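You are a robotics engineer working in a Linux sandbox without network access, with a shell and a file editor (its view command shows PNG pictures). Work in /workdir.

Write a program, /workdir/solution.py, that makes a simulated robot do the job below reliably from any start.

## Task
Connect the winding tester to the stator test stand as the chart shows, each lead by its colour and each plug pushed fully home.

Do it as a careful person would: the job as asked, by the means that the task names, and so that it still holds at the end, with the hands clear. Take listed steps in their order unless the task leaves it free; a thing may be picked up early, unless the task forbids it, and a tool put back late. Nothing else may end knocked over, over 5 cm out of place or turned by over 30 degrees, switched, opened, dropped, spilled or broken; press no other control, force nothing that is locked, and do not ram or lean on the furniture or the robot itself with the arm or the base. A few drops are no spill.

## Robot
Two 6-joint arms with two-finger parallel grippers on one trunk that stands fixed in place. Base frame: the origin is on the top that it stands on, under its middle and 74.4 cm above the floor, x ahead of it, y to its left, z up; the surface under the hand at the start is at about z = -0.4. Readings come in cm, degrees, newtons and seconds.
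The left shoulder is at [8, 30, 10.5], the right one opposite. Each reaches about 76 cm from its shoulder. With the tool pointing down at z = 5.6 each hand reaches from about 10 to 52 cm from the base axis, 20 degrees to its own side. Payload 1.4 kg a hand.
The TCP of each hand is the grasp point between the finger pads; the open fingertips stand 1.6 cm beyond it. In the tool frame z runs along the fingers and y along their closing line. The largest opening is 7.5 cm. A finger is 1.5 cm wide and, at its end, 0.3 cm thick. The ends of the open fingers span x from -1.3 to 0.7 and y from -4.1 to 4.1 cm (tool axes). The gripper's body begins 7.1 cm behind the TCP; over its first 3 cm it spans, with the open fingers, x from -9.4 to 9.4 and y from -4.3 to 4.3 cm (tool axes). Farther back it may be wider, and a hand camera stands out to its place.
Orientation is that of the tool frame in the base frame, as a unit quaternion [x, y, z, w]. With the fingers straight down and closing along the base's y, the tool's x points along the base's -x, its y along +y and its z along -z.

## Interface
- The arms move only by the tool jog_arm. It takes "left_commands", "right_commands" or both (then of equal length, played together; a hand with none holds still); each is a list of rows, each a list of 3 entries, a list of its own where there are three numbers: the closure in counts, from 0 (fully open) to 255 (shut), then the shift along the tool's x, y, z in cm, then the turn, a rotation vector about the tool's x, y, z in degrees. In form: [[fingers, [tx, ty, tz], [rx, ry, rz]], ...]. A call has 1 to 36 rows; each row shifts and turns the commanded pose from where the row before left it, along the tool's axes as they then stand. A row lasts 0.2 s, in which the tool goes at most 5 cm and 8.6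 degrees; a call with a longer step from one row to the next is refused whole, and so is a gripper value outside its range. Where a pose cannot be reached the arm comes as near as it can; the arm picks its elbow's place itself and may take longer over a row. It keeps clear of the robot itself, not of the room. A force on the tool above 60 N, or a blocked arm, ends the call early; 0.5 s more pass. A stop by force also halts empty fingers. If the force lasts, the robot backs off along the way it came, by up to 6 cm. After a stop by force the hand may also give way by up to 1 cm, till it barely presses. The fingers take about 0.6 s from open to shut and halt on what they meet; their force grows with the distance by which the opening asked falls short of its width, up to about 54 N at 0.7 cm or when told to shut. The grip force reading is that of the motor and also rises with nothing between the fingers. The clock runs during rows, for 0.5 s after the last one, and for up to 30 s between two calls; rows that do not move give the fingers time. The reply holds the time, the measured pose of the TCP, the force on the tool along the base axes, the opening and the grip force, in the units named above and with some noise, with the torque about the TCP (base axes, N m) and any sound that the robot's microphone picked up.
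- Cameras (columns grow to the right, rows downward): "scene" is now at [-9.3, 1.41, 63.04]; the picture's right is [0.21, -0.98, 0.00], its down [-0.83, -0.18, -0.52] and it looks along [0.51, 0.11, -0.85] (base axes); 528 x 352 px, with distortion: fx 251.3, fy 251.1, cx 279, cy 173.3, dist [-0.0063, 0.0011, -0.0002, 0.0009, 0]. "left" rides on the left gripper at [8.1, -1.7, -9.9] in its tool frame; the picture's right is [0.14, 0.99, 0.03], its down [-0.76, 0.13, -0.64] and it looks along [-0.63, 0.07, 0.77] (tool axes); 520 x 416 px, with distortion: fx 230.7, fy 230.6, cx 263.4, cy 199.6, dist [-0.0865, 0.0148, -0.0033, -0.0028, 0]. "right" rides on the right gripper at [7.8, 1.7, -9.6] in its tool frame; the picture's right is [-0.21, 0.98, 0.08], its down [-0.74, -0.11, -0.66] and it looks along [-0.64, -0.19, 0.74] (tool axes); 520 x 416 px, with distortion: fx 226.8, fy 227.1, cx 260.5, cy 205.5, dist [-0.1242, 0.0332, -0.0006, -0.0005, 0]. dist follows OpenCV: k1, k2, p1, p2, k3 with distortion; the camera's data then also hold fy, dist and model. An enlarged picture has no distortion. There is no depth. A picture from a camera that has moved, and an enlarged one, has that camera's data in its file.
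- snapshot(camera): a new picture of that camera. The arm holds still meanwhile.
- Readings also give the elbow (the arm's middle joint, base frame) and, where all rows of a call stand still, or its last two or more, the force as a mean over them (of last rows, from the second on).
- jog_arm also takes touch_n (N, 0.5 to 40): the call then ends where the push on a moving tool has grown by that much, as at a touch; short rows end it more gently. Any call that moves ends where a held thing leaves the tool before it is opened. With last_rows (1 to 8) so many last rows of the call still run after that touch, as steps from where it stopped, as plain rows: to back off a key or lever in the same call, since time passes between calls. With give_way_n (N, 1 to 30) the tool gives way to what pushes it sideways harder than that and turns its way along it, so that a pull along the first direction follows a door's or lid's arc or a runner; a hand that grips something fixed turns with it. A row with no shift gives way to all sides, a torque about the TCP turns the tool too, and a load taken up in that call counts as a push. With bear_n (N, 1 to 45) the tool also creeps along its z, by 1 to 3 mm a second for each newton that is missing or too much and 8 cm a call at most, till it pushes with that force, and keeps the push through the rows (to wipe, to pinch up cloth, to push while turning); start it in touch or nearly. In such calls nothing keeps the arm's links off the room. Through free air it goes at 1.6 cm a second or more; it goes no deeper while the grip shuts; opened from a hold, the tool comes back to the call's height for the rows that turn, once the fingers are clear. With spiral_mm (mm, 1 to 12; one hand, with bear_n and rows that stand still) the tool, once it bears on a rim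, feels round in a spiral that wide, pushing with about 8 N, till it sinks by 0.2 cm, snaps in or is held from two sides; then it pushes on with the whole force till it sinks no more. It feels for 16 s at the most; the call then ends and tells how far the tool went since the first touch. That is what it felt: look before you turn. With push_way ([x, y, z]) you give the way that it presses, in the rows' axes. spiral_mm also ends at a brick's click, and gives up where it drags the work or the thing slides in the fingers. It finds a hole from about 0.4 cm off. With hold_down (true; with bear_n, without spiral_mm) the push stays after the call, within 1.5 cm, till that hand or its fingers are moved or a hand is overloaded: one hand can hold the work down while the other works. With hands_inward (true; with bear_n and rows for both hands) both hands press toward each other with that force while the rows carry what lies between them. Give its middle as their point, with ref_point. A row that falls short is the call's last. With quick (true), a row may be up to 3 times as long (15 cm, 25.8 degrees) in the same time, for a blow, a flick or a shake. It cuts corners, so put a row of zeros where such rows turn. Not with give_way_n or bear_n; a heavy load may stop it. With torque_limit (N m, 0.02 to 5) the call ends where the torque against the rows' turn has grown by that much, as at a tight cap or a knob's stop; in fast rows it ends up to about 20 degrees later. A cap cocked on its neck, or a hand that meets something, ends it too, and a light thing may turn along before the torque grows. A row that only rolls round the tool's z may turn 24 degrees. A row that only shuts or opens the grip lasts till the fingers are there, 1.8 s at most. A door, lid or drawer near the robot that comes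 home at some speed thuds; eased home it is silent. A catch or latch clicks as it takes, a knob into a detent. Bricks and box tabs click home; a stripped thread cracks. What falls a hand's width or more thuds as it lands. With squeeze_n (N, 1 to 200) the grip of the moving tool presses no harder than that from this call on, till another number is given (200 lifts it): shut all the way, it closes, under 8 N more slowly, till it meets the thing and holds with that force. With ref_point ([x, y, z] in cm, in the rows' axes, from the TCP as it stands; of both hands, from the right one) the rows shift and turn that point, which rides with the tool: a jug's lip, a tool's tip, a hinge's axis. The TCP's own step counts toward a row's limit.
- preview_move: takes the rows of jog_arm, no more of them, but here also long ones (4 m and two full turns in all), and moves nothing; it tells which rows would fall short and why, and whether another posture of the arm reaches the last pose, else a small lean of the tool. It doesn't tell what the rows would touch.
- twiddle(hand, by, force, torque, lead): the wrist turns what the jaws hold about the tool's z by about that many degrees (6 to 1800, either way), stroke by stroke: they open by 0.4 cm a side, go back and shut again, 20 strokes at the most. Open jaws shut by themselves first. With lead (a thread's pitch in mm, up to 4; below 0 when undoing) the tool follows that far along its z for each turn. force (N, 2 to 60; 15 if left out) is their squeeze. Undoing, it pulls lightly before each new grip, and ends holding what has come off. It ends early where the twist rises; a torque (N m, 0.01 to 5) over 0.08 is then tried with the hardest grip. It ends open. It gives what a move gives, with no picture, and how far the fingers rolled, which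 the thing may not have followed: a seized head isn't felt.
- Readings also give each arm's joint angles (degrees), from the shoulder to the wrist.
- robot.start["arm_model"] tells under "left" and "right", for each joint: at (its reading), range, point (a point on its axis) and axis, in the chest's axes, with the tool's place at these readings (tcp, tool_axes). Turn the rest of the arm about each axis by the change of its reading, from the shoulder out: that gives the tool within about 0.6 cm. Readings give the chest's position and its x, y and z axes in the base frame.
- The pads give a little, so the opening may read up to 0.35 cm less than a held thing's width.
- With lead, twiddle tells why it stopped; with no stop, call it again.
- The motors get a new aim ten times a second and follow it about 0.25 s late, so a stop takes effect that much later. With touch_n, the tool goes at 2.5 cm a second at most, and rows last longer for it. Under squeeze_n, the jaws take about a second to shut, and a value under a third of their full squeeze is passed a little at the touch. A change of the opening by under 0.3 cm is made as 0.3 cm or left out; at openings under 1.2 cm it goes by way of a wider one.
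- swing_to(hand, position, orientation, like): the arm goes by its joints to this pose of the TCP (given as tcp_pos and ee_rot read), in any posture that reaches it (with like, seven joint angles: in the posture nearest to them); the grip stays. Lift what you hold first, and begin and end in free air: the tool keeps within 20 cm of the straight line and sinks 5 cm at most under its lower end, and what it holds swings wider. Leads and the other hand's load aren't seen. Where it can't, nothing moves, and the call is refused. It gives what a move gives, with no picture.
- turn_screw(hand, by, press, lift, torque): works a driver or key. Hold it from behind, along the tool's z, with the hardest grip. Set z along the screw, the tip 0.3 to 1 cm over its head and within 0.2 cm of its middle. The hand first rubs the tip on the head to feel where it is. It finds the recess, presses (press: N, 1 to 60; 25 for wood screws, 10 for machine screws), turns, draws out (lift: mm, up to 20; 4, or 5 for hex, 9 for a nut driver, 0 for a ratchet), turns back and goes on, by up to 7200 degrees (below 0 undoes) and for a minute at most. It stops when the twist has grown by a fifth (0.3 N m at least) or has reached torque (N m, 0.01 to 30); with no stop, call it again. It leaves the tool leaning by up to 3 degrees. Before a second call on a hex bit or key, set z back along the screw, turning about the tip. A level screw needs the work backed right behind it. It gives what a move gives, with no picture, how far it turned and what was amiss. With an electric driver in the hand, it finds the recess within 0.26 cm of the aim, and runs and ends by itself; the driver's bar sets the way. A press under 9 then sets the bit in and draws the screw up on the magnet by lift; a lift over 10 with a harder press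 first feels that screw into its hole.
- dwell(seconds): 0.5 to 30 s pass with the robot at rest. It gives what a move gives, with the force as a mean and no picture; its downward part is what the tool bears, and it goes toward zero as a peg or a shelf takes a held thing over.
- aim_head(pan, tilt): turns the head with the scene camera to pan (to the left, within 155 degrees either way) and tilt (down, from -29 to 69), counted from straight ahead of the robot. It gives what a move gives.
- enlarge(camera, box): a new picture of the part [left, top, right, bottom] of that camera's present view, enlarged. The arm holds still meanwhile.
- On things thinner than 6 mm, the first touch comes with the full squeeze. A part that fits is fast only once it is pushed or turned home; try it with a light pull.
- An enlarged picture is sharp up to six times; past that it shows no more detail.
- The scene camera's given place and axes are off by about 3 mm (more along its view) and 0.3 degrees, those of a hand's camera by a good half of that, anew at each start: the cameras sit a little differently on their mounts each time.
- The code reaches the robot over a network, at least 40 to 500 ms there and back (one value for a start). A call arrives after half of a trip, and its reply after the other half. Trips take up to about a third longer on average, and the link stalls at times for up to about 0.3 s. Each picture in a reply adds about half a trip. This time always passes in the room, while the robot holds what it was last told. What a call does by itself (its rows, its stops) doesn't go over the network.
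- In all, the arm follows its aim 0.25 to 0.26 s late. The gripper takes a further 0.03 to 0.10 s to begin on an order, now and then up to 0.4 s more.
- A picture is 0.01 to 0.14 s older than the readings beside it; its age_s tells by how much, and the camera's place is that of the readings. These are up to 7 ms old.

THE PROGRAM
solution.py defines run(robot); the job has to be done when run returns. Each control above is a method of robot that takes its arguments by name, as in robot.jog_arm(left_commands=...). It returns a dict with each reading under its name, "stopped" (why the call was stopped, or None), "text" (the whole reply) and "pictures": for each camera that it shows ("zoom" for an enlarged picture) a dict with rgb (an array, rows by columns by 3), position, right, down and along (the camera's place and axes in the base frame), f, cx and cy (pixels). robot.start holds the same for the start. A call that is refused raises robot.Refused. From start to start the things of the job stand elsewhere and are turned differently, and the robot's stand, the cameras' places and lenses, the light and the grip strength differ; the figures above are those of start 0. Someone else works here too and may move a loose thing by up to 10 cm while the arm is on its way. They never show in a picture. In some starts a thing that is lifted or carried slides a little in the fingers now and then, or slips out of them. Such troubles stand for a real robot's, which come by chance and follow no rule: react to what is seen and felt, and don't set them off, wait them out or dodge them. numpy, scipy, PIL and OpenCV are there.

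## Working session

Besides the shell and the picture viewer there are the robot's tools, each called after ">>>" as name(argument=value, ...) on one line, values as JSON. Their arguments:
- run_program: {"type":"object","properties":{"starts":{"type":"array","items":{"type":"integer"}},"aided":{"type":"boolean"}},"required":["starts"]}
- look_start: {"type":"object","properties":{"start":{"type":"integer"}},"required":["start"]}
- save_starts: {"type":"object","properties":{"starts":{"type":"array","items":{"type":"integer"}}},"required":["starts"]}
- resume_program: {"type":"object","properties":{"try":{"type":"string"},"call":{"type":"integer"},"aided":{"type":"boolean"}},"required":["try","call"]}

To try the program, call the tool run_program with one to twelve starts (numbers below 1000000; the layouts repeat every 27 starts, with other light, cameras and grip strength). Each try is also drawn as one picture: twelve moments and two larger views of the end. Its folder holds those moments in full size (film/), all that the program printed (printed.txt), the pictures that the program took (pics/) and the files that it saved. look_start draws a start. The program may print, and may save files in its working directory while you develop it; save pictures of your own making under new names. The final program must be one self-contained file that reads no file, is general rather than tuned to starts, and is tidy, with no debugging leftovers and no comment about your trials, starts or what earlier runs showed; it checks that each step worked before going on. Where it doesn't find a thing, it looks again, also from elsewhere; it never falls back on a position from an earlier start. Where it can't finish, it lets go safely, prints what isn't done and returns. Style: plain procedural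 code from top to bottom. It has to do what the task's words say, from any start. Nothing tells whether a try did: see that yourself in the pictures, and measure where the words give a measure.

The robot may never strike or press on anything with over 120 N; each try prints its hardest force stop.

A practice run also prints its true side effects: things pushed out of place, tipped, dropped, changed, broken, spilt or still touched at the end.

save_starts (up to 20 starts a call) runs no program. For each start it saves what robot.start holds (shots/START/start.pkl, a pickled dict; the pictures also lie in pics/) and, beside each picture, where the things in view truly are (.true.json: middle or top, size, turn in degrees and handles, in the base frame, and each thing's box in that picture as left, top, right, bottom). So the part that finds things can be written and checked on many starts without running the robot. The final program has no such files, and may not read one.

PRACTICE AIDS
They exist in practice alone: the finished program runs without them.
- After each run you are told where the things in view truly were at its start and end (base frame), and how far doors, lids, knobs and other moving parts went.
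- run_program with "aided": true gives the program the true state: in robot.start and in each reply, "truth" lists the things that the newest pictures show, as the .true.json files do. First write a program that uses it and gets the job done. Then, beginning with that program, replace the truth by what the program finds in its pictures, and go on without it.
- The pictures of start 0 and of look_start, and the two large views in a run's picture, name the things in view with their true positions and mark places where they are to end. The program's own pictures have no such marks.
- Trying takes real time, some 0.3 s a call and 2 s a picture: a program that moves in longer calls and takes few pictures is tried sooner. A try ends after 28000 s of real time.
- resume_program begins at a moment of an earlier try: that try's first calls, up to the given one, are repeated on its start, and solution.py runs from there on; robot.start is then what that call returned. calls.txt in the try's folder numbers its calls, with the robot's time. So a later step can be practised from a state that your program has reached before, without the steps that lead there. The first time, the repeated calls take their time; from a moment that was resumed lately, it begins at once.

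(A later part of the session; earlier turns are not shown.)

```bash
cd /workdir && cat parts/70_plugging.py
```

```text
# ---------------------------------------------------------------- plugging in
# A tip is the place of the pin's end, counted from the socket's mouth in the panel's axes.
# A plug in a socket is "short" till it snaps "home". If it later looks loose it is "doubted", till a push has "proved" it.

def pin_end(cell):
    return np.array([(PLUG_HALF[0] + PIN_LENGTH) * cell["scale"], 0.0, 0.0])


def tool_for(cell, hand, mouth, tip):
    """The tool's pose that holds the plug square to the panel with its pin's end at tip."""
    return chain(nudge(mouth, [*(tip - pin_end(cell)), cell[hand]["roll"], 0, 0]), invert(cell[hand]["held"]))


def joints_for(cell, hand, mouth, tip):
    return solve(cell[hand]["fitted"], [tool_for(cell, hand, mouth, tip)])[0][0]


def sight_socket(cell, hand, device, colour):
    """The pose of the socket's mouth and the held plug's tip, as the hand's camera sees them."""
    panel = sight_panel(cell, hand, device)
    if not panel:
        return None, None
    mouth = socket_pose(device, colour, panel)
    return mouth, place(chain(invert(mouth), chain(tool_pose(cell, hand), cell[hand]["held"])), pin_end(cell))


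def socket_pose(device, colour, panel):
    return chain(panel, (socket_places(device)[device["sockets"][colour]], np.eye(3)))


def measure_held(cell, hand, colour):
    """Measures where the plug sits in the fingers. False if it doesn't sit as it was taken.

    A faint outline that isn't midway between the fingers, where clear ones were, has strayed onto a finger."""
    arm, tool = cell[hand], tool_pose(cell, hand)
    arm["held"][0][1] = midway(arm)
    guess = chain(tool, arm["held"])
    view = close_up(cell, hand, guess[0], 5)
    for sideways, search in ((0.3, 0.6), (0.01, 0.4)):
        pose, quality = fit_plug(cell, view, colour, guess, [0.4, sideways, 0.3, 0.3, 0.05, 0.05], search)
        note("held", colour, chain(invert(guess), pose)[0], quality, chain(invert(pose), tool)[0] - plugging_grip(cell)[0])  #DBG
        clear, aside = quality > 0.62 and colour != "black", abs(place(invert(guess), pose[0])[1])
        if clear or aside < (0.1 if colour == "black" else 0.2) + 0.22 * (not arm["middles"]):
            break
    if quality < 0.15 or not holds_plug(cell, hand, SQUARELY):
        return False
    arm["held"] = chain(invert(tool), fit_pitch(cell, view, pose))
    if clear:
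        arm["middles"].append(arm["held"][0][1])
    ahead, _, above, _, pitch, _ = gap(plugging_grip(cell), invert(arm["held"]))
    note("sits", True, ahead, above, pitch)  #DBG
    return -1.35 < ahead < 1.0 and above < 0.72 and abs(pitch) < 10


def inward_rates(arm, joints, mouth):
    """How many degrees each joint turns for a cm that the plug goes in."""
    return np.linalg.solve(forward(arm["fitted"], joints)[2][0], np.r_[mouth[1][:, 0], 0, 0, 0])


def inward_ways(cell, hand, mouth):
    """From -1 to 1, which way each joint turns as the pin enters."""
    return np.clip(inward_rates(cell[hand], joints_for(cell, hand, mouth, np.zeros(3)), mouth) / 0.03, -1, 1)


def run_up(cell, hand, mouth, tip):
    """Backs off and brings the pin's end to tip, each joint turning the way it will turn going in."""
    arm, goal = cell[hand], joints_for(cell, hand, mouth, tip)
    ways = inward_ways(cell, hand, mouth)
    back = goal - ways * np.maximum(0.6 * np.abs(inward_rates(arm, goal, mouth)), 0.7)
    path = [read_joints(cell, hand) + leads(arm, -ways), back + leads(arm, -ways), back + leads(arm, ways)]
    return drive(cell, hand, path + list(np.linspace(back, goal, 4)[1:] + leads(arm, ways)), 1.5, rest=1)


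def line_up(cell, hand, device, colour, mouth, wanted, trim):
    """Brings the pin's end to the wanted tip by eye, correcting the trim of the aim. Tells the mouth's pose, or None."""
    for _ in range(4):
        if not run_up(cell, hand, mouth, wanted + trim):
            return None
        mouth, tip = sight_socket(cell, hand, device, colour)
        if not mouth:
            return None
        note("line", tip - wanted)  #DBG
        trim -= (0.9 if np.linalg.norm(tip - wanted) > 0.35 else 0.55) * (tip - wanted)
        if np.linalg.norm((tip - wanted) * [0.3, 1, 1]) < 0.15:
            break
    return mouth


def twisting(arm, pin, tool, force, down):
    """Aims that twist the tool to and fro about a pin while they push it on and down with these forces."""
    grip = chain(invert(pin), tool)
    path, room = solve(arm["fitted"], [chain(nudge(pin, [0, 0, 0, roll, 0, 0]), grip) for roll in TWISTS])
    return [strained(arm, joints if spare >= 0 else path[0], invert(grip)[0], pin[1] @ [force, 0, -down])
            for joints, spare in zip(path, room)]


def shove(cell, hand, mouth, tip, force, down):
    """Pushes the plug on with this force and twists it, so that the pin doesn't bind.

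    Bearing down on it as well keeps the device from sliding on the bench."""
    tip = tip + [0.15, 0, 0]
    pin = chain(mouth, (tip - [max(tip[0] / 2, 0.2), 0, 0], np.eye(3)))
    return drive(cell, hand, twisting(cell[hand], pin, tool_for(cell, hand, mouth, tip), force, down), 2.5, rest=1)


def pinches(hand, stand, arounds):
    """Holds on the rim of the stator's core, so many degrees from its top toward the hand's side."""
    for around, tilt, askew in itertools.product(arounds, range(50, 101, 5), (0, 5, 10)):
        axes = stand["pose"][1] @ hand_axes(SIDE[hand] * (askew - 90), tilt)
        rim = on_device(stand, STATOR_MIDDLE + turn([-SIDE[hand] * around, 0, 0]) @ UP * (STATOR_RADIUS - 1))
        yield {"tool": (rim - axes @ FINGER_CORNER, axes), "opening": FULL_OPENING,
               "way": unit([-1, 0, -0.6]), "merit": 2 - askew / 15 - abs(around - tilt + 90) / 150}


def presses(hand, device, tops, aside):
    """Holds with the tips of the shut fingers on these points of a device, best in line with the socket."""
    for top, yaw, tilt, spin in itertools.product(tops, range(0, 121, 12), range(10, 81, 7), range(-60, 61, 20)):
        axes = hand_axes(-SIDE[hand] * yaw, tilt) @ turn([0, 0, spin])
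        if (FINGER_RIDGES @ axes[2]).min() > 0.1:
            yield {"tool": (on_device(device, top) - axes @ FINGER_CORNER, axes), "opening": 0.0,
                   "way": unit([-0.1, 0, -1]), "merit": -0.6 * axes[2, 2] - abs(top[1] - aside) / 30}


def ways_to_hold(hand, device, colour):
    aside = (2 - device["sockets"][colour]) * SOCKET_PITCH
    if device["kind"] == "stand":
        tops = [*(STATOR_MIDDLE + [[0, 0, STATOR_RADIUS], [1.5, 0, STATOR_RADIUS]]), (9, 10.3 * SIDE[hand], FOOT_HEIGHT)]
        return [*pinches(hand, device, range(-10, 61, 10)), *presses(hand, device, tops, aside)]
    asides = np.unique(np.clip(aside + SIDE[hand] * np.array([0, 4.5, 9]), -9, 9))
    return list(presses(hand, device, itertools.product((6.5, 10.5), asides, [PANEL_HEIGHT["tester"]]), aside))


def bearing_aim(arm, joints, device, hold, push_force):
    """The aim that bears on the device as hard as the hold allows without outdoing a push on the panel."""
    return strained(arm, joints, FINGER_CORNER, device["pose"][1] @ hold["way"] * min(push_force / -hold["way"][0], HOLDING))


def body_room(cell, arm, joints):
    """How near the arm comes to anything that stands on the bench, leaving out its fingers."""
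    centres, radii = arm_cloud(arm, joints, 0.0)
    behind_fingers = place(invert(pose_at(arm["fitted"], joints)), centres)[..., 2] < -5.3
    return (room_at(cell, centres) - radii)[behind_fingers].min()


def best_hold(cell, hand, device, holds, beside):
    """Merit and hold of the best one that keeps clear of the other arm, at ease and strained. Else 0 and None."""
    arm = cell[hand]
    joints, room = solve(arm["fitted"], [hold["tool"] for hold in holds])
    room = np.minimum(room, 3 + solve(arm["fitted"], [shifted(hold["tool"], 3.5 * UP) for hold in holds])[1])
    best = 0.0, None
    for index in sorted(np.flatnonzero(room > 4), key=lambda index: -holds[index]["merit"]):
        hold = holds[index]
        if hold["merit"] + 1 < best[0]:
            break
        resting = arm_cloud(arm, joints[index], hold["opening"])
        bearing = arm_cloud(arm, bearing_aim(arm, joints[index], device, hold, 14), 0.0)
        apart = min(cloud_gap(resting, beside[0])[0], 1.0 + 0.6 * cloud_gap(bearing, beside[-1])[0])
        easy = min((room[index] - 3) / 6, (apart + 0.5) / 3, body_room(cell, arm, joints[index]) / 1.6, 1)
        if easy > 0.25 and easy + hold["merit"] > best[0]:
            best = easy + hold["merit"], hold
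            hold["dbg"] = f"z{hold['tool'][0][2]:.0f}r{room[index]:.0f}a{apart:.1f}c{body_room(cell, arm, joints[index]):.1f}s{np.abs(bearing_aim(arm, joints[index], device, hold, 14) - joints[index]).max():.0f}", joints[index].round()  #DBG
    note("hold", hand, best[0], best[1] and (best[1]["dbg"], best[1]["way"]))  #DBG
    return best


def choose_hold(cell, hand, device, colour, working):
    """Merit and hold for this hand on the device, while the other's tool works at the socket of this colour."""
    pusher, mouth = cell[OTHER[hand]], socket_pose(device, colour, device["pose"])
    beside = [arm_cloud(pusher, twisting(pusher, mouth, working, force, down)[:3], 2 * PLUG_HALF[1])
              for force, down in ((0, 0), (FIRM_PUSH, BEARING_DOWN))]
    return best_hold(cell, hand, device, ways_to_hold(hand, device, colour), beside)


def take_hold(cell, hand, hold):
    """Brings the fingers to a hold on a device and shuts them, lower down if they miss. False if they don't have it."""
    cell[hand]["opening"] = hold["opening"]
    for lower in (0.0, 0.5, 1.0) if travel(cell, hand, shifted(hold["tool"], 3.5 * UP)) else ():
        if not glide(cell, hand, shifted(hold["tool"], -lower * UP), 0.7, within=hold["opening"] and 0.2):
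            break
        note("pinch", tool_pose(cell, hand)[0] - hold["tool"][0])  #DBG
        if set_fingers(cell, hand, 0.0) > hold["opening"] - 4:
            return True
        set_fingers(cell, hand, hold["opening"])
    return False


def leave_hold(cell, hand, hold):
    relax(cell, hand, pace=1.0)
    set_fingers(cell, hand, hold["opening"])
    glide(cell, hand, shifted(tool_pose(cell, hand), 3.5 * UP))
    park(cell, hand)


def plugging_roll(cell, hand, device, colour, steadied):
    """Merit and roll about the pin for this hand at a socket. If the device is to be steadied, it makes room."""
    arm, mouth = cell[hand], socket_pose(device, colour, device["pose"])
    options = []
    for roll in -SIDE[hand] * np.array(ROLLS if steadied else [0]):
        tools = [chain(nudge(mouth, [-back, 0, 0, roll, 0, 0]), plugging_grip(cell)) for back in (5.5, 2, -1)]
        joints, room = solve(arm["fitted"], tools)
        merit = min(room.min() / 12, 1) - (np.linalg.norm(mouth[0] - arm["model"]["points"][0]) + abs(roll)) / 100
        if room.min() > 0 and (not roll or body_room(cell, arm, joints[1]) > 1.0):
            holding = choose_hold(cell, OTHER[hand], device, colour, tools[1])[0]
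            merit += holding / 5 + steadied * min(holding, 1.3)
        options.append((merit, roll))
    note("hands", colour, device["kind"], hand, np.array(options).ravel())  #DBG
    return max(options)


def plugging_hand(cell, device, colour):
    """The hand for a socket. Only for a plug that is already in it does a hold for the other hand come first."""
    return max(HANDS, key=lambda hand: plugging_roll(cell, hand, device, colour, colour in device["plugged"]))


def steady(cell, hand, device, colour):
    """Brings this hand to hold the device while the other plugs a lead in. Tells its hold, or None."""
    device["pose"] = level(sight_panel(cell, OTHER[hand], device) or device["pose"])
    working = tool_for(cell, OTHER[hand], socket_pose(device, colour, device["pose"]), np.array([1.4, 0, 0]))
    _, hold = choose_hold(cell, hand, device, colour, working)
    if hold and not (take_hold(cell, hand, hold) and bear(cell, hand, device, hold, RESTING_HOLD)):
        leave_hold(cell, hand, hold)
        note("!! hold missed")  #DBG
        return None
    note("!! " + (("P" if hold["opening"] else "p") + f"{cell[OTHER[hand]]['roll']:.0f}" if hold else "no hold")); snapshot(cell, "scene")  #DBG
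    return hold


def bear(cell, hand, device, hold, push_force):
    arm = cell[hand]
    aim = bearing_aim(arm, solve(arm["fitted"], [hold["tool"]])[0][0], device, hold, push_force)
    if np.abs(aim - arm["aim"]).max() < 0.1: return True  #DBG
    ok = drive(cell, hand, [aim], 1.0, rest=1); note("bear", push_force, device["pose"][1].T @ (place(tool_pose(cell, hand), FINGER_CORNER) - place(hold["tool"], FINGER_CORNER)), cell["reply"][hand + "_contact_force"]); return ok  #DBG
    return np.allclose(aim, arm["aim"]) or drive(cell, hand, [aim], 1.0, rest=1)


def push(cell, hand, device, colour, most, hold):
    """Twists the plug on with the least force that keeps it going. Stops if the device slides instead.

    Tells whether it snaps "home", is "stuck", has "slipped" in the fingers or is "beside" the hole.
    It is "lost" if the panel isn't seen or the pin doesn't get to it."""
    snaps, force, stalls, state = cell["snaps"], FIRST_PUSH, 0, "stuck"
    mouth, tip = sight_socket(cell, hand, device, colour)
    if not mouth:
        return "lost"
    first, deepest, entered, resting = tip, tip[0], tip[0] > ENTERED, mouth
    for _ in range(40):
        limit = most if entered else ENTERING_PUSH
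        force = min(force, limit)
        down = entered * min(force, BEARING_DOWN) / (2 if hold else 1)
        if (stalls > 2 * entered or hold and not bear(cell, OTHER[hand], device, hold, force)
                or not shove(cell, hand, mouth, tip, force, down)):
            break
        was = mouth  #DBG
        mouth, tip = sight_socket(cell, hand, device, colour)
        if mouth: note("PUSH", colour, device["kind"], round(force), tip, gap(was, mouth)[[0, 1, 5]], turn_vector(mouth[1].T @ chain(tool_pose(cell, hand), cell[hand]["held"])[1]).round(1), "first", first)  #DBG
        if cell["snaps"] > snaps: note("SNAP", colour, device["kind"], f"{force:.0f}x{_ + 1}")  #DBG
        if not mouth:
            break
        entered |= tip[0] > ENTERED
        if place(invert(resting), mouth[0])[0] - FLEX * force > (1.5 if hold else 0.25):
            note("!! slid", round(force), round(place(invert(resting), mouth[0])[0] - FLEX * force, 1))  #DBG
            device.update(slides=True, pose=level(chain(mouth, chain(invert(resting), device["pose"]))))
            break
        if cell["snaps"] > snaps or tip[0] > PIN_LENGTH + 0.8 or np.linalg.norm((tip - first)[1:]) > 0.35 + 0.55 * entered:
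            state = "slipped"
            break
        if entered and device["slides"] and not hold:
            break
        if tip[0] > deepest + 0.07:
            deepest, stalls = tip[0], 0
        else:
            stalls, force = stalls + (force >= limit), force + 2
    for less in np.arange(force - 2, RESTING_HOLD - 1, -2) if hold else ():
        relax(cell, hand, 2 / (less + 2))
        bear(cell, OTHER[hand], device, hold, less)
    relax(cell, hand)
    if cell["snaps"] == snaps: note("!!" if entered else "miss", state, round(force))  #DBG
    if cell["snaps"] > snaps:
        return "home"
    return state if entered else "beside" if deepest > -0.35 else "lost"


def find_hole(cell, hand, device, colour, most, hold):
    """Feeds the pin into the socket and pushes it on, drawing back after each miss. Tells how the last push ends."""
    snaps, trim, slides = cell["snaps"], np.zeros(3), device["slides"]
    mouth, _ = sight_socket(cell, hand, device, colour)
    for aside, up in HOLE_SEARCH[:5] if slides and not hold else HOLE_SEARCH:
        wanted = np.array([-0.85, SIDE[hand] * aside, up + 0.1])
        mouth = mouth and line_up(cell, hand, device, colour, mouth, wanted, trim)
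        if not mouth:
            break
        inside = joints_for(cell, hand, mouth, wanted + trim + [1.3, 0, 0])
        drive(cell, hand, [inside + leads(cell[hand], inward_ways(cell, hand, mouth))], 0.25, rest=1)
        note("FED", colour, device["kind"], hand, wanted)  #DBG
        state = "home" if cell["snaps"] > snaps else push(cell, hand, device, colour, most, hold)
        if state != "beside" or device["slides"] != slides:
            return state
    return "beside"


def work_in(cell, hand, device, colour, state, most):
    """Brings a plug home that is "beside" its socket or "stuck" in it, and tells how that ends, like push.

    If the device slides or the plug is tight, the other hand holds the device."""
    steps = {"beside": find_hole, "stuck": push}
    if not device["slides"]:
        state = steps[state](cell, hand, device, colour, FIRM_PUSH, None)
    if state == "stuck" or state == "beside" and device["slides"]:
        hold = steady(cell, OTHER[hand], device, colour)
        state = steps[state](cell, hand, device, colour, most, hold)
        if hold:
            leave_hold(cell, OTHER[hand], hold)
    return state


def leave_socket(cell, hand, device):
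    relax(cell, hand)
    set_fingers(cell, hand, PICK_OPENING)
    cell[hand]["held"] = None
    glide(cell, hand, shifted(tool_pose(cell, hand), device["pose"][1] @ turn([cell[hand]["roll"], 0, 0]) @ [-2.5, 0, 4.5]))


def plug_in(cell, hand, device, colour):
    """Takes the held plug to its socket and pushes it in. False if it isn't home."""
    cell[hand]["roll"] = plugging_roll(cell, hand, device, colour, device["slides"])[1]
    before = shifted(tool_for(cell, hand, socket_pose(device, colour, device["pose"]), np.array([-2.0, 0, 0])), 2.5 * UP)
    if not travel(cell, hand, before, 2.5) or not measure_held(cell, hand, colour):
        note("!! not held")  #DBG
        return False
    mouth, _ = sight_socket(cell, hand, device, colour)
    near = mouth and glide(cell, hand, tool_for(cell, hand, mouth, np.array([-1.3, 0, 0])), 1.0)
    state = work_in(cell, hand, device, colour, "beside", HARD_PUSH) if near else "beside"
    if state in ("beside", "lost"):
        relax(cell, hand)
        glide(cell, hand, shifted(tool_pose(cell, hand), -1.5 * device["pose"][1][:, 0]))
        glide(cell, hand, before)
        return False
    device["plugged"][colour] = "home" if state == "home" else "short"
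    note("PLUGGED", colour, device["kind"], state == "home")  #DBG
    leave_socket(cell, hand, device)
    return state == "home"


def press_again(cell, hand, device, colour):
    """Takes a new grip on a plug that seems to stand out of its socket and pushes it in. False if it isn't home."""
    arm, wanted, short = cell[hand], np.array([1.2, 0, 0]), device["plugged"][colour] == "short"
    arm.update(opening=PICK_OPENING, roll=plugging_roll(cell, hand, device, colour, True)[1])
    plug = wanted - pin_end(cell), turn([arm["roll"], 0, 0])
    grip = nudge(plugging_grip(cell), [0, -midway(arm), 0, 0, 0, 0])
    above = chain(socket_pose(device, colour, device["pose"]), shifted(chain(plug, grip), [-2.5, 0, 4.5]))
    note("== AGAIN", colour, device["kind"], device["plugged"][colour], hand)  #DBG
    if not travel(cell, hand, above):
        return False
    arm["held"], trim, home = invert(grip), np.zeros(3), False
    mouth, _ = sight_socket(cell, hand, device, colour)
    for tip in (wanted + 2 * plug[1][:, 2], wanted):
        mouth = (mouth and glide(cell, hand, tool_for(cell, hand, mouth, tip + trim), 1.0)
                 and line_up(cell, hand, device, colour, mouth, tip, trim))
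    square = mouth and feels_plug(cell, hand)
    if mouth and holds_plug(cell, hand):
        set_fingers(cell, hand, 0.0, FULL_SQUEEZE if square else FIRM_SQUEEZE)
        mouth = sight_socket(cell, hand, device, colour)[0] or mouth
        arm["held"] = chain(invert(tool_pose(cell, hand)), chain(mouth, plug))
        state = work_in(cell, hand, device, colour, "stuck", HARD_PUSH if short else FIRM_PUSH)
        home = state == "home" or state == "stuck" and not short
    elif mouth and cell["reply"][f"{hand}_width"] < 0.7:
        del device["plugged"][colour]
    if home:
        device["plugged"][colour] = "home" if short else "proved"
    note("PLUGGED", colour, device["kind"], home)  #DBG
    leave_socket(cell, hand, device)
    return home
```

```bash
cd /workdir && cat parts/10_head.py parts/40_arms.py
```

```text
"""Connect the winding tester to the stator test stand as the chart shows.

Lengths are in cm and angles in degrees. A pose is a pair (position, 3 x 3 axes).
The sizes of the things are nominal; the scale seen at the sockets multiplies them.
"""
import itertools
import re

import cv2
import numpy as np
from scipy import ndimage
from scipy.optimize import least_squares, linear_sum_assignment
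from scipy.spatial.distance import cdist
from scipy.spatial.transform import Rotation

HANDS = ("left", "right")
OTHER = {"left": "right", "right": "left"}
SIDE = {"left": 1.0, "right": -1.0}
COLOURS = ("red", "yellow", "blue", "black", "green")
TINTS = {"red": (1.05, -0.1), "yellow": (0.17, -1.2), "blue": (-0.45, 0.55), "green": (-0.8, -0.55)}
UP = np.array([0.0, 0.0, 1.0])
HALF_TURN = np.zeros(3), np.diag([-1.0, -1.0, 1.0])

SOCKET_PITCH = 4.445
SOCKET_HEIGHT = 3.89
DISC_RADIUS = 0.88
DEVICE_WIDTH = 24.0
DEVICE_DEPTH = 13.0
PANEL_HEIGHT = {"tester": 11.2, "stand": 7.4}
FOOT_HEIGHT = 1.5
STATOR_MIDDLE = np.array([7.95, 0.0, 8.1])
STATOR_RADIUS = 6.5
# The blocks that make up a device: front, rear, width and height. The stand has a panel, a foot, wires and the stator.
BLOCKS = {"tester": [(0, DEVICE_DEPTH, DEVICE_WIDTH, PANEL_HEIGHT["tester"])],
          "stand": [(0, 2.3, DEVICE_WIDTH, PANEL_HEIGHT["stand"]), (0, DEVICE_DEPTH, DEVICE_WIDTH, FOOT_HEIGHT),
                    (1.0, 3.5, 19.0, 10.0), (3.5, DEVICE_DEPTH, 2 * STATOR_RADIUS, STATOR_MIDDLE[2] + STATOR_RADIUS)]}
PLUG_HALF = np.array([1.667, 0.695, 0.695])
PLUG_ROUNDING = 0.3
PIN_LENGTH = 1.76
CABLE_LENGTH = 46.0
# How much wider than a plug the fingers stand if they hold it so.
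SQUARELY, WITH_CABLE, BY_EDGES = 0.12, 0.42, 0.6

FULL_OPENING = 7.5
FINGER_CORNER = np.array([0.5, 0.0, 1.5])
PAD = np.array([-0.2, 0.0, 1.05])
FINGER_RIDGES = np.array([(x, y, -1.0) for x in (0, -1) for y in (-0.33, 0.33)])
FINGER_SLOPE = ((0, 1.33, 3.1, 4.9, 5.64, 6.2, 6.6), (1.13, 2.43, 4.3, 5.93, 6.9, 8.2, 9.9))
FRICTION = np.array([0.35, 0.8, 0.85, 1.0, 0.55, 0.45])
STIFFNESS = np.radians([80.0, 80.0, 80.0, 10.0, 10.0, 10.0])
ARM_DOUBT = np.array([1.0, 1.0, 1.0, 2.5, 2.0, 2.5, 0.5, 0.4, 0.4, 0.15, 0.15, 0.15, 0.7, 0.7, 0.7])
STRAIGHT_ELBOW = 24.0
PARKED = (26.0, 42.0, 25.0)
BENCH_MIDDLE = (28.0, 0.0)
PLUGGING_TILT = 41.0
PLUGGING_PAD = np.array([-0.45, 0.0, 1.02])
PICK_OPENING = 2.6
HOVER = 5.5
FLEX = 0.03
MOST_STRAIN = 20.0
SNAG_LAG = 5.0
PULLING_LAG = 16.0
BRACING = 7.0
HEAVING = 14.0
ASTRAY = 3.2
MOST_STEPS = 45
MOST_SETBACKS = 12
HOLDING = 30.0
RESTING_HOLD = 3.0
GENTLE_SQUEEZE = 6.0
FIRM_SQUEEZE = 18.0
FULL_SQUEEZE = 200.0
ENTERED = 0.75
FIRST_PUSH = 5.0
ENTERING_PUSH = 9.0
FIRM_PUSH = 17.0
HARD_PUSH = 27.0
BEARING_DOWN = 12.0
ROLLS = (0, 15, 30)
TWISTS = (0, 15, -15, 15, -15, 15, -15, 0)
HOLE_SEARCH = ((0, 0), (0, 0), (0.1, -0.05), (0, 0.14), (0, -0.13), (-0.1, 0), (0, 0.3), (0, -0.27), (0, 0.45), (0, 0.6))

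HEAD_POSES = ((0, 55), (0, 46), (15, 62), (-15, 62))
MAP_X = (4.0, 64.0)
MAP_Y = (-56.0, 54.0)
MAP_RES = 10.0
PRINT_RES = 20.0
PIXEL_ORIGIN = 0.5


# ---------------------------------------------------------------- geometry

def unit(v):
    return np.asarray(v, float) / np.linalg.norm(v, axis=-1, keepdims=True)


def turn(vector):
    return Rotation.from_rotvec(np.radians(vector)).as_matrix()


def turn_vector(axes):
    return np.degrees(Rotation.from_matrix(axes).as_rotvec())


def heading(direction):
    return np.degrees(np.arctan2(direction[1], direction[0]))


def wrap(angle):
    return (angle + 180.0) % 360.0 - 180.0


def chain(outer, inner):
    return outer[0] + outer[1] @ inner[0], outer[1] @ inner[1]


def invert(pose):
    return -pose[1].T @ pose[0], pose[1].T


def place(pose, points):
    return pose[0] + np.asarray(points, float) @ pose[1].T


def nudge(pose, change):
    """The pose shifted along and turned about its own axes."""
    return chain(pose, (np.asarray(change[:3], float), turn(change[3:])))


def gap(pose, goal):
    """Shift and turn, in the outer axes, that lead from the pose to the goal."""
    return np.r_[goal[0] - pose[0], turn_vector(goal[1] @ pose[1].T)]


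# ---------------------------------------------------------------- pictures

def as_view(picture):
    axes = np.array([picture["right"], picture["down"], picture["along"]], float).T
    return {"image": np.asarray(picture["rgb"], np.float32),
            "pose": (np.array(picture["position"], float), Rotation.from_matrix(axes).as_matrix()),
            "f": np.array([picture["f"], picture.get("fy", picture["f"])], float),
            "centre": np.array([picture["cx"], picture["cy"]], float) - PIXEL_ORIGIN,
            "dist": picture.get("dist")}


def project(view, points):
    local = (np.asarray(points, float) - view["pose"][0]) @ view["pose"][1]
    depth = np.maximum(local[..., 2], 1e-3)
    x, y = np.clip(local[..., 0] / depth, -50, 50), np.clip(local[..., 1] / depth, -50, 50)
    if view["dist"] is not None:
        k1, k2, p1, p2, k3 = view["dist"]
        r2 = np.minimum(x * x + y * y, 3.0)
        radial = 1 + r2 * (k1 + r2 * (k2 + r2 * k3))
        x, y = (x * radial + 2 * p1 * x * y + p2 * (r2 + 2 * x * x),
                y * radial + p1 * (r2 + 2 * y * y) + 2 * p2 * x * y)
    return np.stack([x, y], -1) * view["f"] + view["centre"]


def resample(view, points):
    """The picture's colours at a grid of points, and how far inside the picture each lies."""
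    pixels = project(view, points).astype(np.float32)
    rows, columns = view["image"].shape[:2]
    inside = np.minimum(pixels, [columns - 1, rows - 1] - pixels).min(-1)
    pixels = np.clip(pixels, -2, max(rows, columns) + 2)
    image = cv2.remap(view["image"], pixels, None, cv2.INTER_CUBIC, borderMode=cv2.BORDER_REPLICATE)
    return np.clip(image, 0, 255), inside


def sample(image, pixels):
    """Bilinear samples at an array of (column, row) pairs."""
    pixels = np.asarray(pixels, np.float32)
    flat = pixels.reshape(-1, pixels.shape[-2], 2)
    values = cv2.remap(image, flat, None, cv2.INTER_LINEAR, borderMode=cv2.BORDER_REPLICATE)
    return values.reshape(pixels.shape[:-1] + image.shape[2:])


def blur(image, sigma):
    return cv2.GaussianBlur(image, (0, 0), sigma)


def map_points(height):
    x, y = np.meshgrid(np.arange(MAP_X[1], MAP_X[0], -1 / MAP_RES),
                       np.arange(MAP_Y[1], MAP_Y[0], -1 / MAP_RES), indexing="ij")
    return np.stack([x, y, np.full_like(x, height)], -1)


def map_pixels(points):
    points = np.asarray(points, float)
    return np.stack([MAP_Y[1] - points[..., 1], MAP_X[1] - points[..., 0]], -1) * MAP_RES


def table_map(views, height):
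    """The pictures laid together on a level plane, as if seen from above."""
    points = map_points(height)
    image = np.zeros(points.shape, np.float32)
    best = np.full(points.shape[:2], -1e9)
    for view in views:
        part, inside = resample(view, points)
        image[inside > best] = part[inside > best]
        best = np.maximum(best, inside)
    return image, best > 0


def peak_offset(before, at, after):
    """Where the parabola through three samples peaks, counted from the middle one."""
    return np.clip(0.5 * (after - before) / np.maximum(2 * at - before - after, 1e-9), -1, 1)


def circle(count):
    angles = np.arange(count) * 2 * np.pi / count
    return np.stack([np.cos(angles), np.sin(angles)], -1)


# ---------------------------------------------------------------- the arms
# Each arm has the maker's model, in which rows are commanded, and a fitted one,
# which tells where the hand truly is among the things that the head camera has seen.

def read_pose(reply, hand):
    return np.array(reply[f"{hand}_tcp_pos"], float), Rotation.from_quat(reply[f"{hand}_ee_rot"]).as_matrix()


def new_arm(start, hand):
    given = start["arm_model"][hand]
    chest = np.array(start["chest position"], float), np.array(start["chest axes"], float).T
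    moving = np.linalg.norm(given["axis"], axis=1) > 0.5
    tool = np.array(given["tcp"], float), Rotation.from_matrix(np.transpose(given["tool_axes"])).as_matrix()
    model = {"at": np.array(given["at"])[moving], "range": np.array(given["range"])[moving],
             "points": place(chest, given["point"])[moving],
             "axes": unit(np.array(given["axis"])[moving] @ chest[1].T), "tool": chain(chest, tool)}
    model["range"][2, 0] = STRAIGHT_ELBOW
    return {"model": model, "fitted": model, "moving": moving, "sightings": [],
            "mount": chain(invert(read_pose(start, hand)), as_view(start["pictures"][hand])["pose"]),
            "aim": model["at"], "lead": np.outer([-1, 1], FRICTION), "gauged": False,
            "opening": FULL_OPENING, "held": None, "roll": 0.0, "most_lag": SNAG_LAG, "tried": [], "middles": []}


def link_frames(model, joints):
    """For rows of joint angles: the tool's poses, and each joint's places and axes."""
    joints = np.atleast_2d(joints)
    position, axes = np.zeros((len(joints), 3)), np.eye(3)
    anchors, hinges = [], []
    for axis, point, angles in zip(model["axes"], model["points"], (joints - model["at"]).T):
        anchors.append(position + axes @ point)
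        axes = axes @ turn(np.outer(angles, axis))
        hinges.append(axes @ axis)
        position = anchors[-1] - axes @ point
    return chain((position, axes), model["tool"]), np.array(anchors), np.array(hinges)


def forward(model, joints):
    """For rows of joint angles: the tool's positions, its axes, and their change with each joint."""
    (position, axes), anchors, hinges = link_frames(model, joints)
    shifts = np.radians(np.cross(hinges, position - anchors))
    return position, axes, np.concatenate([shifts, hinges], -1).transpose(1, 2, 0)


def pose_at(model, joints):
    position, axes, _ = forward(model, joints)
    return position[0], axes[0]


def solve(model, poses):
    """Joint angles for a list of tool poses, and how many degrees each keeps from the joints' limits."""
    positions, axes = np.array([pose[0] for pose in poses]), np.array([pose[1] for pose in poses])
    joints = np.tile(model["at"], (len(poses), 1))
    low, high = model["range"].T
    for _ in range(30):
        position, turned, rates = forward(model, joints)
        error = np.c_[positions - position, turn_vector(axes @ turned.transpose(0, 2, 1))]
        if np.abs(error).max() < 1e-3:
            break
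        back = rates.transpose(0, 2, 1)
        step = np.linalg.solve(back @ rates + 1e-4 * np.eye(6), back @ error[..., None])[..., 0]
        joints = joints + step / np.maximum(np.abs(step).max(1, keepdims=True) / 20, 1)
        joints = np.c_[np.clip(joints, low, high)[:, :5], wrap(joints[:, 5])]
    room = np.minimum(joints - low, high - joints).min(1)
    return joints, np.where(np.abs(error).max(1) < 0.05, room, -90.0)


def read_joints(cell, hand):
    """The joint readings, sharpened by the finer reading of the tool's position."""
    arm = cell[hand]
    joints = np.array(cell["reply"][f"{hand}_joint angles"], float)[arm["moving"]]
    position, _, rates = forward(arm["model"], joints)
    return joints + np.linalg.pinv(rates[0, :3]) @ (read_pose(cell["reply"], hand)[0] - position[0])


def tool_pose(cell, hand):
    return pose_at(cell[hand]["fitted"], read_joints(cell, hand))


def hand_axes(yaw, tilt, lean=0.0):
    """Fingers down, their sloping side facing yaw, their tips swung forward by tilt and leftward by lean."""
    return turn([0, 0, yaw]) @ turn([lean, 0, 0]) @ turn([0, 180 - tilt, 0])


def add_sighting(cell, hand, camera):
    """Refits the arm's model to one more sighting of where its camera truly is."""
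    arm = cell[hand]
    arm["sightings"].append((read_joints(cell, hand), chain(camera, invert(arm["mount"]))))
    joints, tools = zip(*arm["sightings"])

    def fitted(errors):
        model, shift = arm["model"], errors[6:9]
        return {**model, "at": model["at"] - errors[:6], "points": model["points"] + shift,
                "tool": nudge((model["tool"][0] + shift, model["tool"][1]), errors[9:])}

    def misfit(errors):
        position, axes, _ = forward(fitted(errors), joints)
        shifts = np.array([tool[0] for tool in tools]) - position
        turns = turn_vector(np.array([tool[1] for tool in tools]) @ axes.transpose(0, 2, 1))
        return np.r_[np.arcsinh(np.r_[shifts / 0.15, turns / 0.4]).ravel(), errors / ARM_DOUBT]

    fit = least_squares(misfit, np.zeros(15))
    note("arm fit", hand, fit.x, fit.cost)  #DBG
    arm["fitted"] = fitted(fit.x)


def rows_through(arm, aims):
    poses = list(zip(*forward(arm["model"], [arm["aim"], *aims])[:2]))
    closure = round(255 * (1 - arm["opening"] / FULL_OPENING))
    steps = [chain(invert(before), after) for before, after in zip(poses, poses[1:])]
    return [[closure, shift.round(6).tolist(), turn_vector(axes).round(6).tolist()] for shift, axes in steps]


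def jog(cell, hand, aims, **options):
    """Gives the arm these aims, one a row. False if the robot refused, stopped it or let it fall short."""
    arm = cell[hand]
    for first in range(0, len(aims), 36):
        part = aims[first:first + 36]
        try:
            reply = cell["reply"] = cell["robot"].jog_arm(**{f"{hand}_commands": rows_through(arm, part)}, **options)
        except cell["robot"].Refused:
            note("!! REFUSED")  #DBG
            return False
        cell["snaps"] += "snap" in str(reply.get("heard"))
        for l in [l for l in reply["text"].splitlines() if not l.startswith(("left_", "right_", "chest", "head", "time", "stops so")) and "allow a turn" not in l and "so far" not in l]: note("SAYS", l)  #DBG
        short = re.search(r"out of reach.*?row (\d+)", reply["text"])
        if reply["stopped"]:
            note("STOPPED", hand, reply["stopped"])  #DBG
            for each in HANDS:
                cell[each].update(aim=read_joints(cell, each), gauged=False)
            return False
        if short:
            arm.update(aim=np.mean([arm["aim"], *part][int(short[1]) - 1:int(short[1]) + 1], axis=0), gauged=False)
            return False
        arm["aim"] = part[-1]
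    note("    drive", hand[0], len(aims), "q", read_joints(cell, hand).round(), "lead", aims[-1] - read_joints(cell, hand), "tcp", reply[hand + "_tcp_pos"], "F", reply[hand + "_contact_force"], "w", reply[hand + "_width"])  #DBG
    return True


def paced(arm, path, pace):
    """Aims, pace cm apart, that lead from the present one through these joint angles."""
    aims = []
    for first, last in zip([arm["aim"], *path], path):
        position, axes, _ = forward(arm["model"], np.linspace(first, last, 60))
        turns = np.linalg.norm(turn_vector(axes[1:] @ axes[:-1].transpose(0, 2, 1)), axis=1)
        cost = np.r_[0, np.cumsum(np.maximum(np.linalg.norm(np.diff(position, axis=0), axis=1) / pace,
                                             turns / min(7.5, 3 * pace)) + 1e-9)]
        marks = np.linspace(0, cost[-1], int(np.ceil(cost[-1])) + 1)[1:]
        aims.extend(first + np.outer(np.interp(marks, cost, np.linspace(0, 1, 60)), last - first))
    return aims


def drive(cell, hand, path, pace=3.0, rest=0):
    """Leads the arm's aim through these joint angles and rests some rows. False if the robot stopped it."""
    aims = [cell[hand]["aim"], *paced(cell[hand], path, pace)]
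    return jog(cell, hand, aims[1:] + aims[-1:] * rest)


def carry(cell, hand, path, pace):
    """Like drive, in short stages. Where the lead holds the hand back, the hand gives way and stops."""
    arm = cell[hand]
    aims = [arm["aim"], *paced(arm, path, pace)]
    stage = max(round(4.5 / pace), 2)
    for first in range(1, len(aims), stage):
        if not jog(cell, hand, aims[first:first + stage]):
            return False
        if np.abs(arm["aim"] - read_joints(cell, hand)).max() > arm["most_lag"]:
            note("!! SNAG", (arm["aim"] - read_joints(cell, hand)).round())  #DBG
            jog(cell, hand, aims[max(first - stage - 1, 0):first + stage][::-1])
            return False
    return True


def set_fingers(cell, hand, opening, squeeze=FULL_SQUEEZE):
    """Opens or shuts the fingers and tells the width that they come to."""
    cell[hand]["opening"] = opening
    jog(cell, hand, 4 * [cell[hand]["aim"]], squeeze_n=squeeze)
    return cell["reply"][f"{hand}_width"]


def leads(arm, ways):
    """How far the aim has to run ahead of each joint that is to turn this way (-1, 0 or 1)."""
    return arm["lead"].mean(0) + ways * (arm["lead"][1] - arm["lead"][0]) / 2


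def strained(arm, joints, point, force, ways=0):
    """The aim beyond these joint angles that makes a point of the tool bear on something with this force."""
    _, axes, rates = forward(arm["fitted"], joints)
    beyond = rates[0].T @ np.r_[np.degrees(force), np.cross(axes[0] @ point, force)] / 100 / STIFFNESS
    beyond /= max(np.abs(beyond).max() / MOST_STRAIN, 1)
    return np.clip(joints + beyond + leads(arm, ways), *(arm["model"]["range"] + [1, -1]).T)


def relax(cell, hand, share=1.0, pace=2.0):
    """Brings the arm's aim back to where the arm is, or by a share of the way there."""
    arm = cell[hand]
    return drive(cell, hand, [arm["aim"] + share * (read_joints(cell, hand) + leads(arm, 0) - arm["aim"])], pace, rest=1)


def move(cell, hand, path, pace=3.0):
    """Like drive, but makes up for the joints' friction."""
    corners = np.array([read_joints(cell, hand), *path])
    ways = np.clip(np.diff(corners, axis=0) / 0.3, -1, 1)
    aims = corners + leads(cell[hand], 0.85 * np.r_[ways[:1], ways])
    return carry(cell, hand, aims, pace) if cell[hand]["held"] else drive(cell, hand, aims, pace, rest=2)


def settle(cell, hand, goal, within, free):
    """Creeps up on these joint angles till no joint leaves the tool off by more than within cm.

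    What is left over in free air tells the joints' friction in this posture."""
    arm = cell[hand]
    levers = np.maximum(np.linalg.norm(forward(arm["model"], goal)[2][0, :3], axis=0), 0.1)
    for _ in range(2):
        before = read_joints(cell, hand)
        ways = np.sign(goal - before) * (np.abs(goal - before) * levers > within)
        if not ways.any():
            break
        aim = np.where(ways, goal, before) + leads(arm, ways)
        if not drive(cell, hand, [before + leads(arm, 0), aim], rest=3):
            break
        ahead = aim - read_joints(cell, hand)
        note("  settle", hand, goal - before, "->", goal - read_joints(cell, hand), "lead", ahead)  #DBG
        for row, way in enumerate((-1, 1)):
            learnt = np.clip(ahead, way * FRICTION - 1.0, way * FRICTION + 1.0)
            arm["lead"][row] += np.where(free & (ways == way), 0.8 * (learnt - arm["lead"][row]), 0)


def gauge(cell, hand):
    """Rocks all joints in free air to learn their friction and where the robot's aim lies."""
    arm = cell[hand]
    middle, rock = arm["aim"], 4.0 * np.array([1, 1, -1, 1, 1, 1])
    behind = []
    for way in (1, -1):
        if not drive(cell, hand, [middle - way * rock / 2, middle + way * rock], pace=1.0, rest=3):
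            return
        behind.append(arm["aim"] - read_joints(cell, hand))
    arm.update(aim=arm["aim"] - np.mean(behind, axis=0), gauged=True,
               lead=np.outer([-1, 1], np.abs(behind[0] - behind[1]) / 2))
    note("gauge", hand, np.mean(behind, axis=0), arm["lead"][1])  #DBG


# ---------------------------------------------------------------- keeping clear

def hand_cloud(arm, opening):
    """Points on the fingers, the gripper's body, its motor and its camera, in the tool's frame."""
    points = []
    for up in np.arange(0, 6.7, 1.1):
        ahead = np.interp(up, *FINGER_SLOPE)
        points += [(FINGER_CORNER[0] - along, side * (opening / 2 + 0.3 + 0.33 * up), FINGER_CORNER[2] - up)
                   for along in (0, ahead / 2, ahead) for side in (-1, 1)]
    points += itertools.product((-9.4, -6, -3, 0), (-4.6, 0, 4.6), (-5.5, -9.5))
    points += [(3.3 * x - 4.4, 3.3 * y, z) for x, y in circle(6) for z in (-14, -20)]
    points += list(place(arm["mount"], list(itertools.product((-1.6, 1.6), (-1.6, 1.6), (0, -2.6)))))
    return np.array(points, float)


def on_device(device, points):
    """Where points lie that are given in nominal sizes, from the middle of the panel's lower edge."""
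    return place(device["pose"], (np.asarray(points) - SOCKET_HEIGHT * UP) * device["scale"])


def device_boxes(device):
    """Boxes (pose, low corner, high corner) that hold a device and the plugs in it."""
    boxes = [([front, -width / 2, 0], [rear, width / 2, top]) for front, rear, width, top in BLOCKS[device["kind"]]]
    for colour in device["plugged"]:
        socket = np.array([0, (2 - device["sockets"][colour]) * SOCKET_PITCH, SOCKET_HEIGHT])
        boxes.append((socket - PLUG_HALF * [2, 1, 1], socket + PLUG_HALF * [0, 1, 1]))
    return [(device["pose"], *((np.array(box) - SOCKET_HEIGHT * UP) * device["scale"])) for box in boxes]


def box_distance(box, points):
    local = place(invert(box[0]), points)
    beyond = np.maximum(box[1] - local, local - box[2])
    return np.linalg.norm(np.maximum(beyond, 0), axis=-1) + np.minimum(beyond.max(-1), 0)


def room_at(cell, points):
    """How far points are from the devices, the trunk and the arms' feet."""
    distances = [box_distance(box, points) for device in cell["devices"].values() for box in device_boxes(device)]
    distances.append(np.linalg.norm(points[..., :2], axis=-1) - 7.0)
    for hand in HANDS:
        foot = cell[hand]["model"]["points"][0]
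        distances.append(np.maximum(np.linalg.norm((points - foot)[..., :2], axis=-1) - 6.5, points[..., 2] - 16))
    return np.min(distances, axis=0)


def arm_cloud(arm, joints, opening):
    """For rows of joint angles, balls (centres and radii) that stand for the links, the hand and its plug."""
    (position, axes), anchors, hinges = link_frames(arm["fitted"], joints)
    cloud = hand_cloud(arm, opening)
    if arm["held"]:
        cloud = np.r_[cloud, place(arm["held"], [[PLUG_HALF[0] + PIN_LENGTH, 0, 0]])]
    wrist_motor = anchors[4] + 2.8 * hinges[4] * np.sign((anchors[4] - anchors[5])[0] @ hinges[4, 0])
    links = np.concatenate([np.linspace(anchors[2], anchors[3], 8), anchors[4:], [wrist_motor]]).transpose(1, 0, 2)
    return (np.concatenate([position[:, None] + cloud @ axes.transpose(0, 2, 1), links], axis=1),
            np.r_[np.zeros(len(cloud)), np.linspace(6.5, 4.0, 8), 4.0, 4.0, 4.4])


def clearance(cell, hand, joints, opening):
    """For rows of joint angles, how near the arm and its plug come to anything but the bench."""
    other = cell[OTHER[hand]]
    centres, radii = arm_cloud(cell[hand], joints, opening)
    beside = arm_cloud(other, read_joints(cell, OTHER[hand]), other["opening"])
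    return np.minimum((room_at(cell, centres) - radii).min(1), cloud_gap((centres, radii), beside))


def cloud_gap(moving, standing):
    """For each posture of one arm, how near it comes to any of the other's, allowing for the space between the balls."""
    others, radii = standing[0].reshape(-1, 3), np.tile(standing[1], len(standing[0]))
    return np.array([(cdist(centres, others) - moving[1][:, None] - radii).min() - 2.0 for centres in moving[0]])


def shifted(pose, shift):
    return pose[0] + shift, pose[1]


def travel(cell, hand, goal, pace=3.5):
    """Takes the tool to a pose, on the lowest way that keeps clear. False if it didn't get there.

    A held plug goes over the cables, so that its pin doesn't scoop one up."""
    arm = cell[hand]
    here, now = tool_pose(cell, hand), read_joints(cell, hand)
    best = -np.inf, None
    for rise, back in ((4 if arm["held"] else 0, 0), (3, 0), (2, 4), (7, 0), (6, 7), (12, 0), (12, 7), (18, 0), (0, 0)):
        top = min(here[0][2], goal[0][2]) + rise
        vias = [shifted(pose, [-back, 0, max(top - pose[0][2], 0)]) for pose in (here, goal)] if rise else []
        path, room = solve(arm["fitted"], vias + [goal])
        if room[-1] < 0:
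            return False
        path[room < 0] = np.clip(path[room < 0], *(arm["model"]["range"] + [3, -3]).T)
        fine = np.concatenate([np.linspace(first, last, 25) for first, last in zip([now, *path], path)])
        clear = clearance(cell, hand, fine, arm["opening"])
        heights = forward(arm["fitted"], fine)[0][:, 2]
        spare = min(clear.min() - min(2.5, clear[0], clear[-1]),
                    heights.min() - min(cell["table"] + 6, heights[0], heights[-1])) - 0.7 * (room.min() < 0)
        if spare > best[0]:
            best = spare, path
        if spare > -0.3:
            break
    note("  travel", hand, best[0], rise, room.min(), goal[0])  #DBG
    return best[0] > -2.0 and move(cell, hand, best[1], pace)


def glide(cell, hand, goal, pace=1.5, within=None):
    """Takes the tool to a pose in a straight line. False if it didn't get there."""
    here = tool_pose(cell, hand)
    change = gap(here, goal)
    count = int(max(np.linalg.norm(change[:3]) / 5, np.linalg.norm(change[3:]) / 10)) + 1
    path, room = solve(cell[hand]["fitted"], [(here[0] + share * change[:3], turn(share * change[3:]) @ here[1])
                                              for share in np.arange(1, count + 1) / count])
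    if room.min() < 0 or not move(cell, hand, path, pace):
        return False
    if within:
        settle(cell, hand, path[-1], within, goal[0][2] > cell["table"] + 3)
    return True


def park(cell, hand):
    """Takes a hand up and out of the head camera's view of the work."""
    goal = np.array(PARKED) * [1, SIDE[hand], 1], hand_axes(30 * SIDE[hand], 35)
    if np.linalg.norm(tool_pose(cell, hand)[0] - goal[0]) > 5:
        travel(cell, hand, goal, 4.5)
    if not cell[hand]["gauged"]:
        gauge(cell, hand)
```

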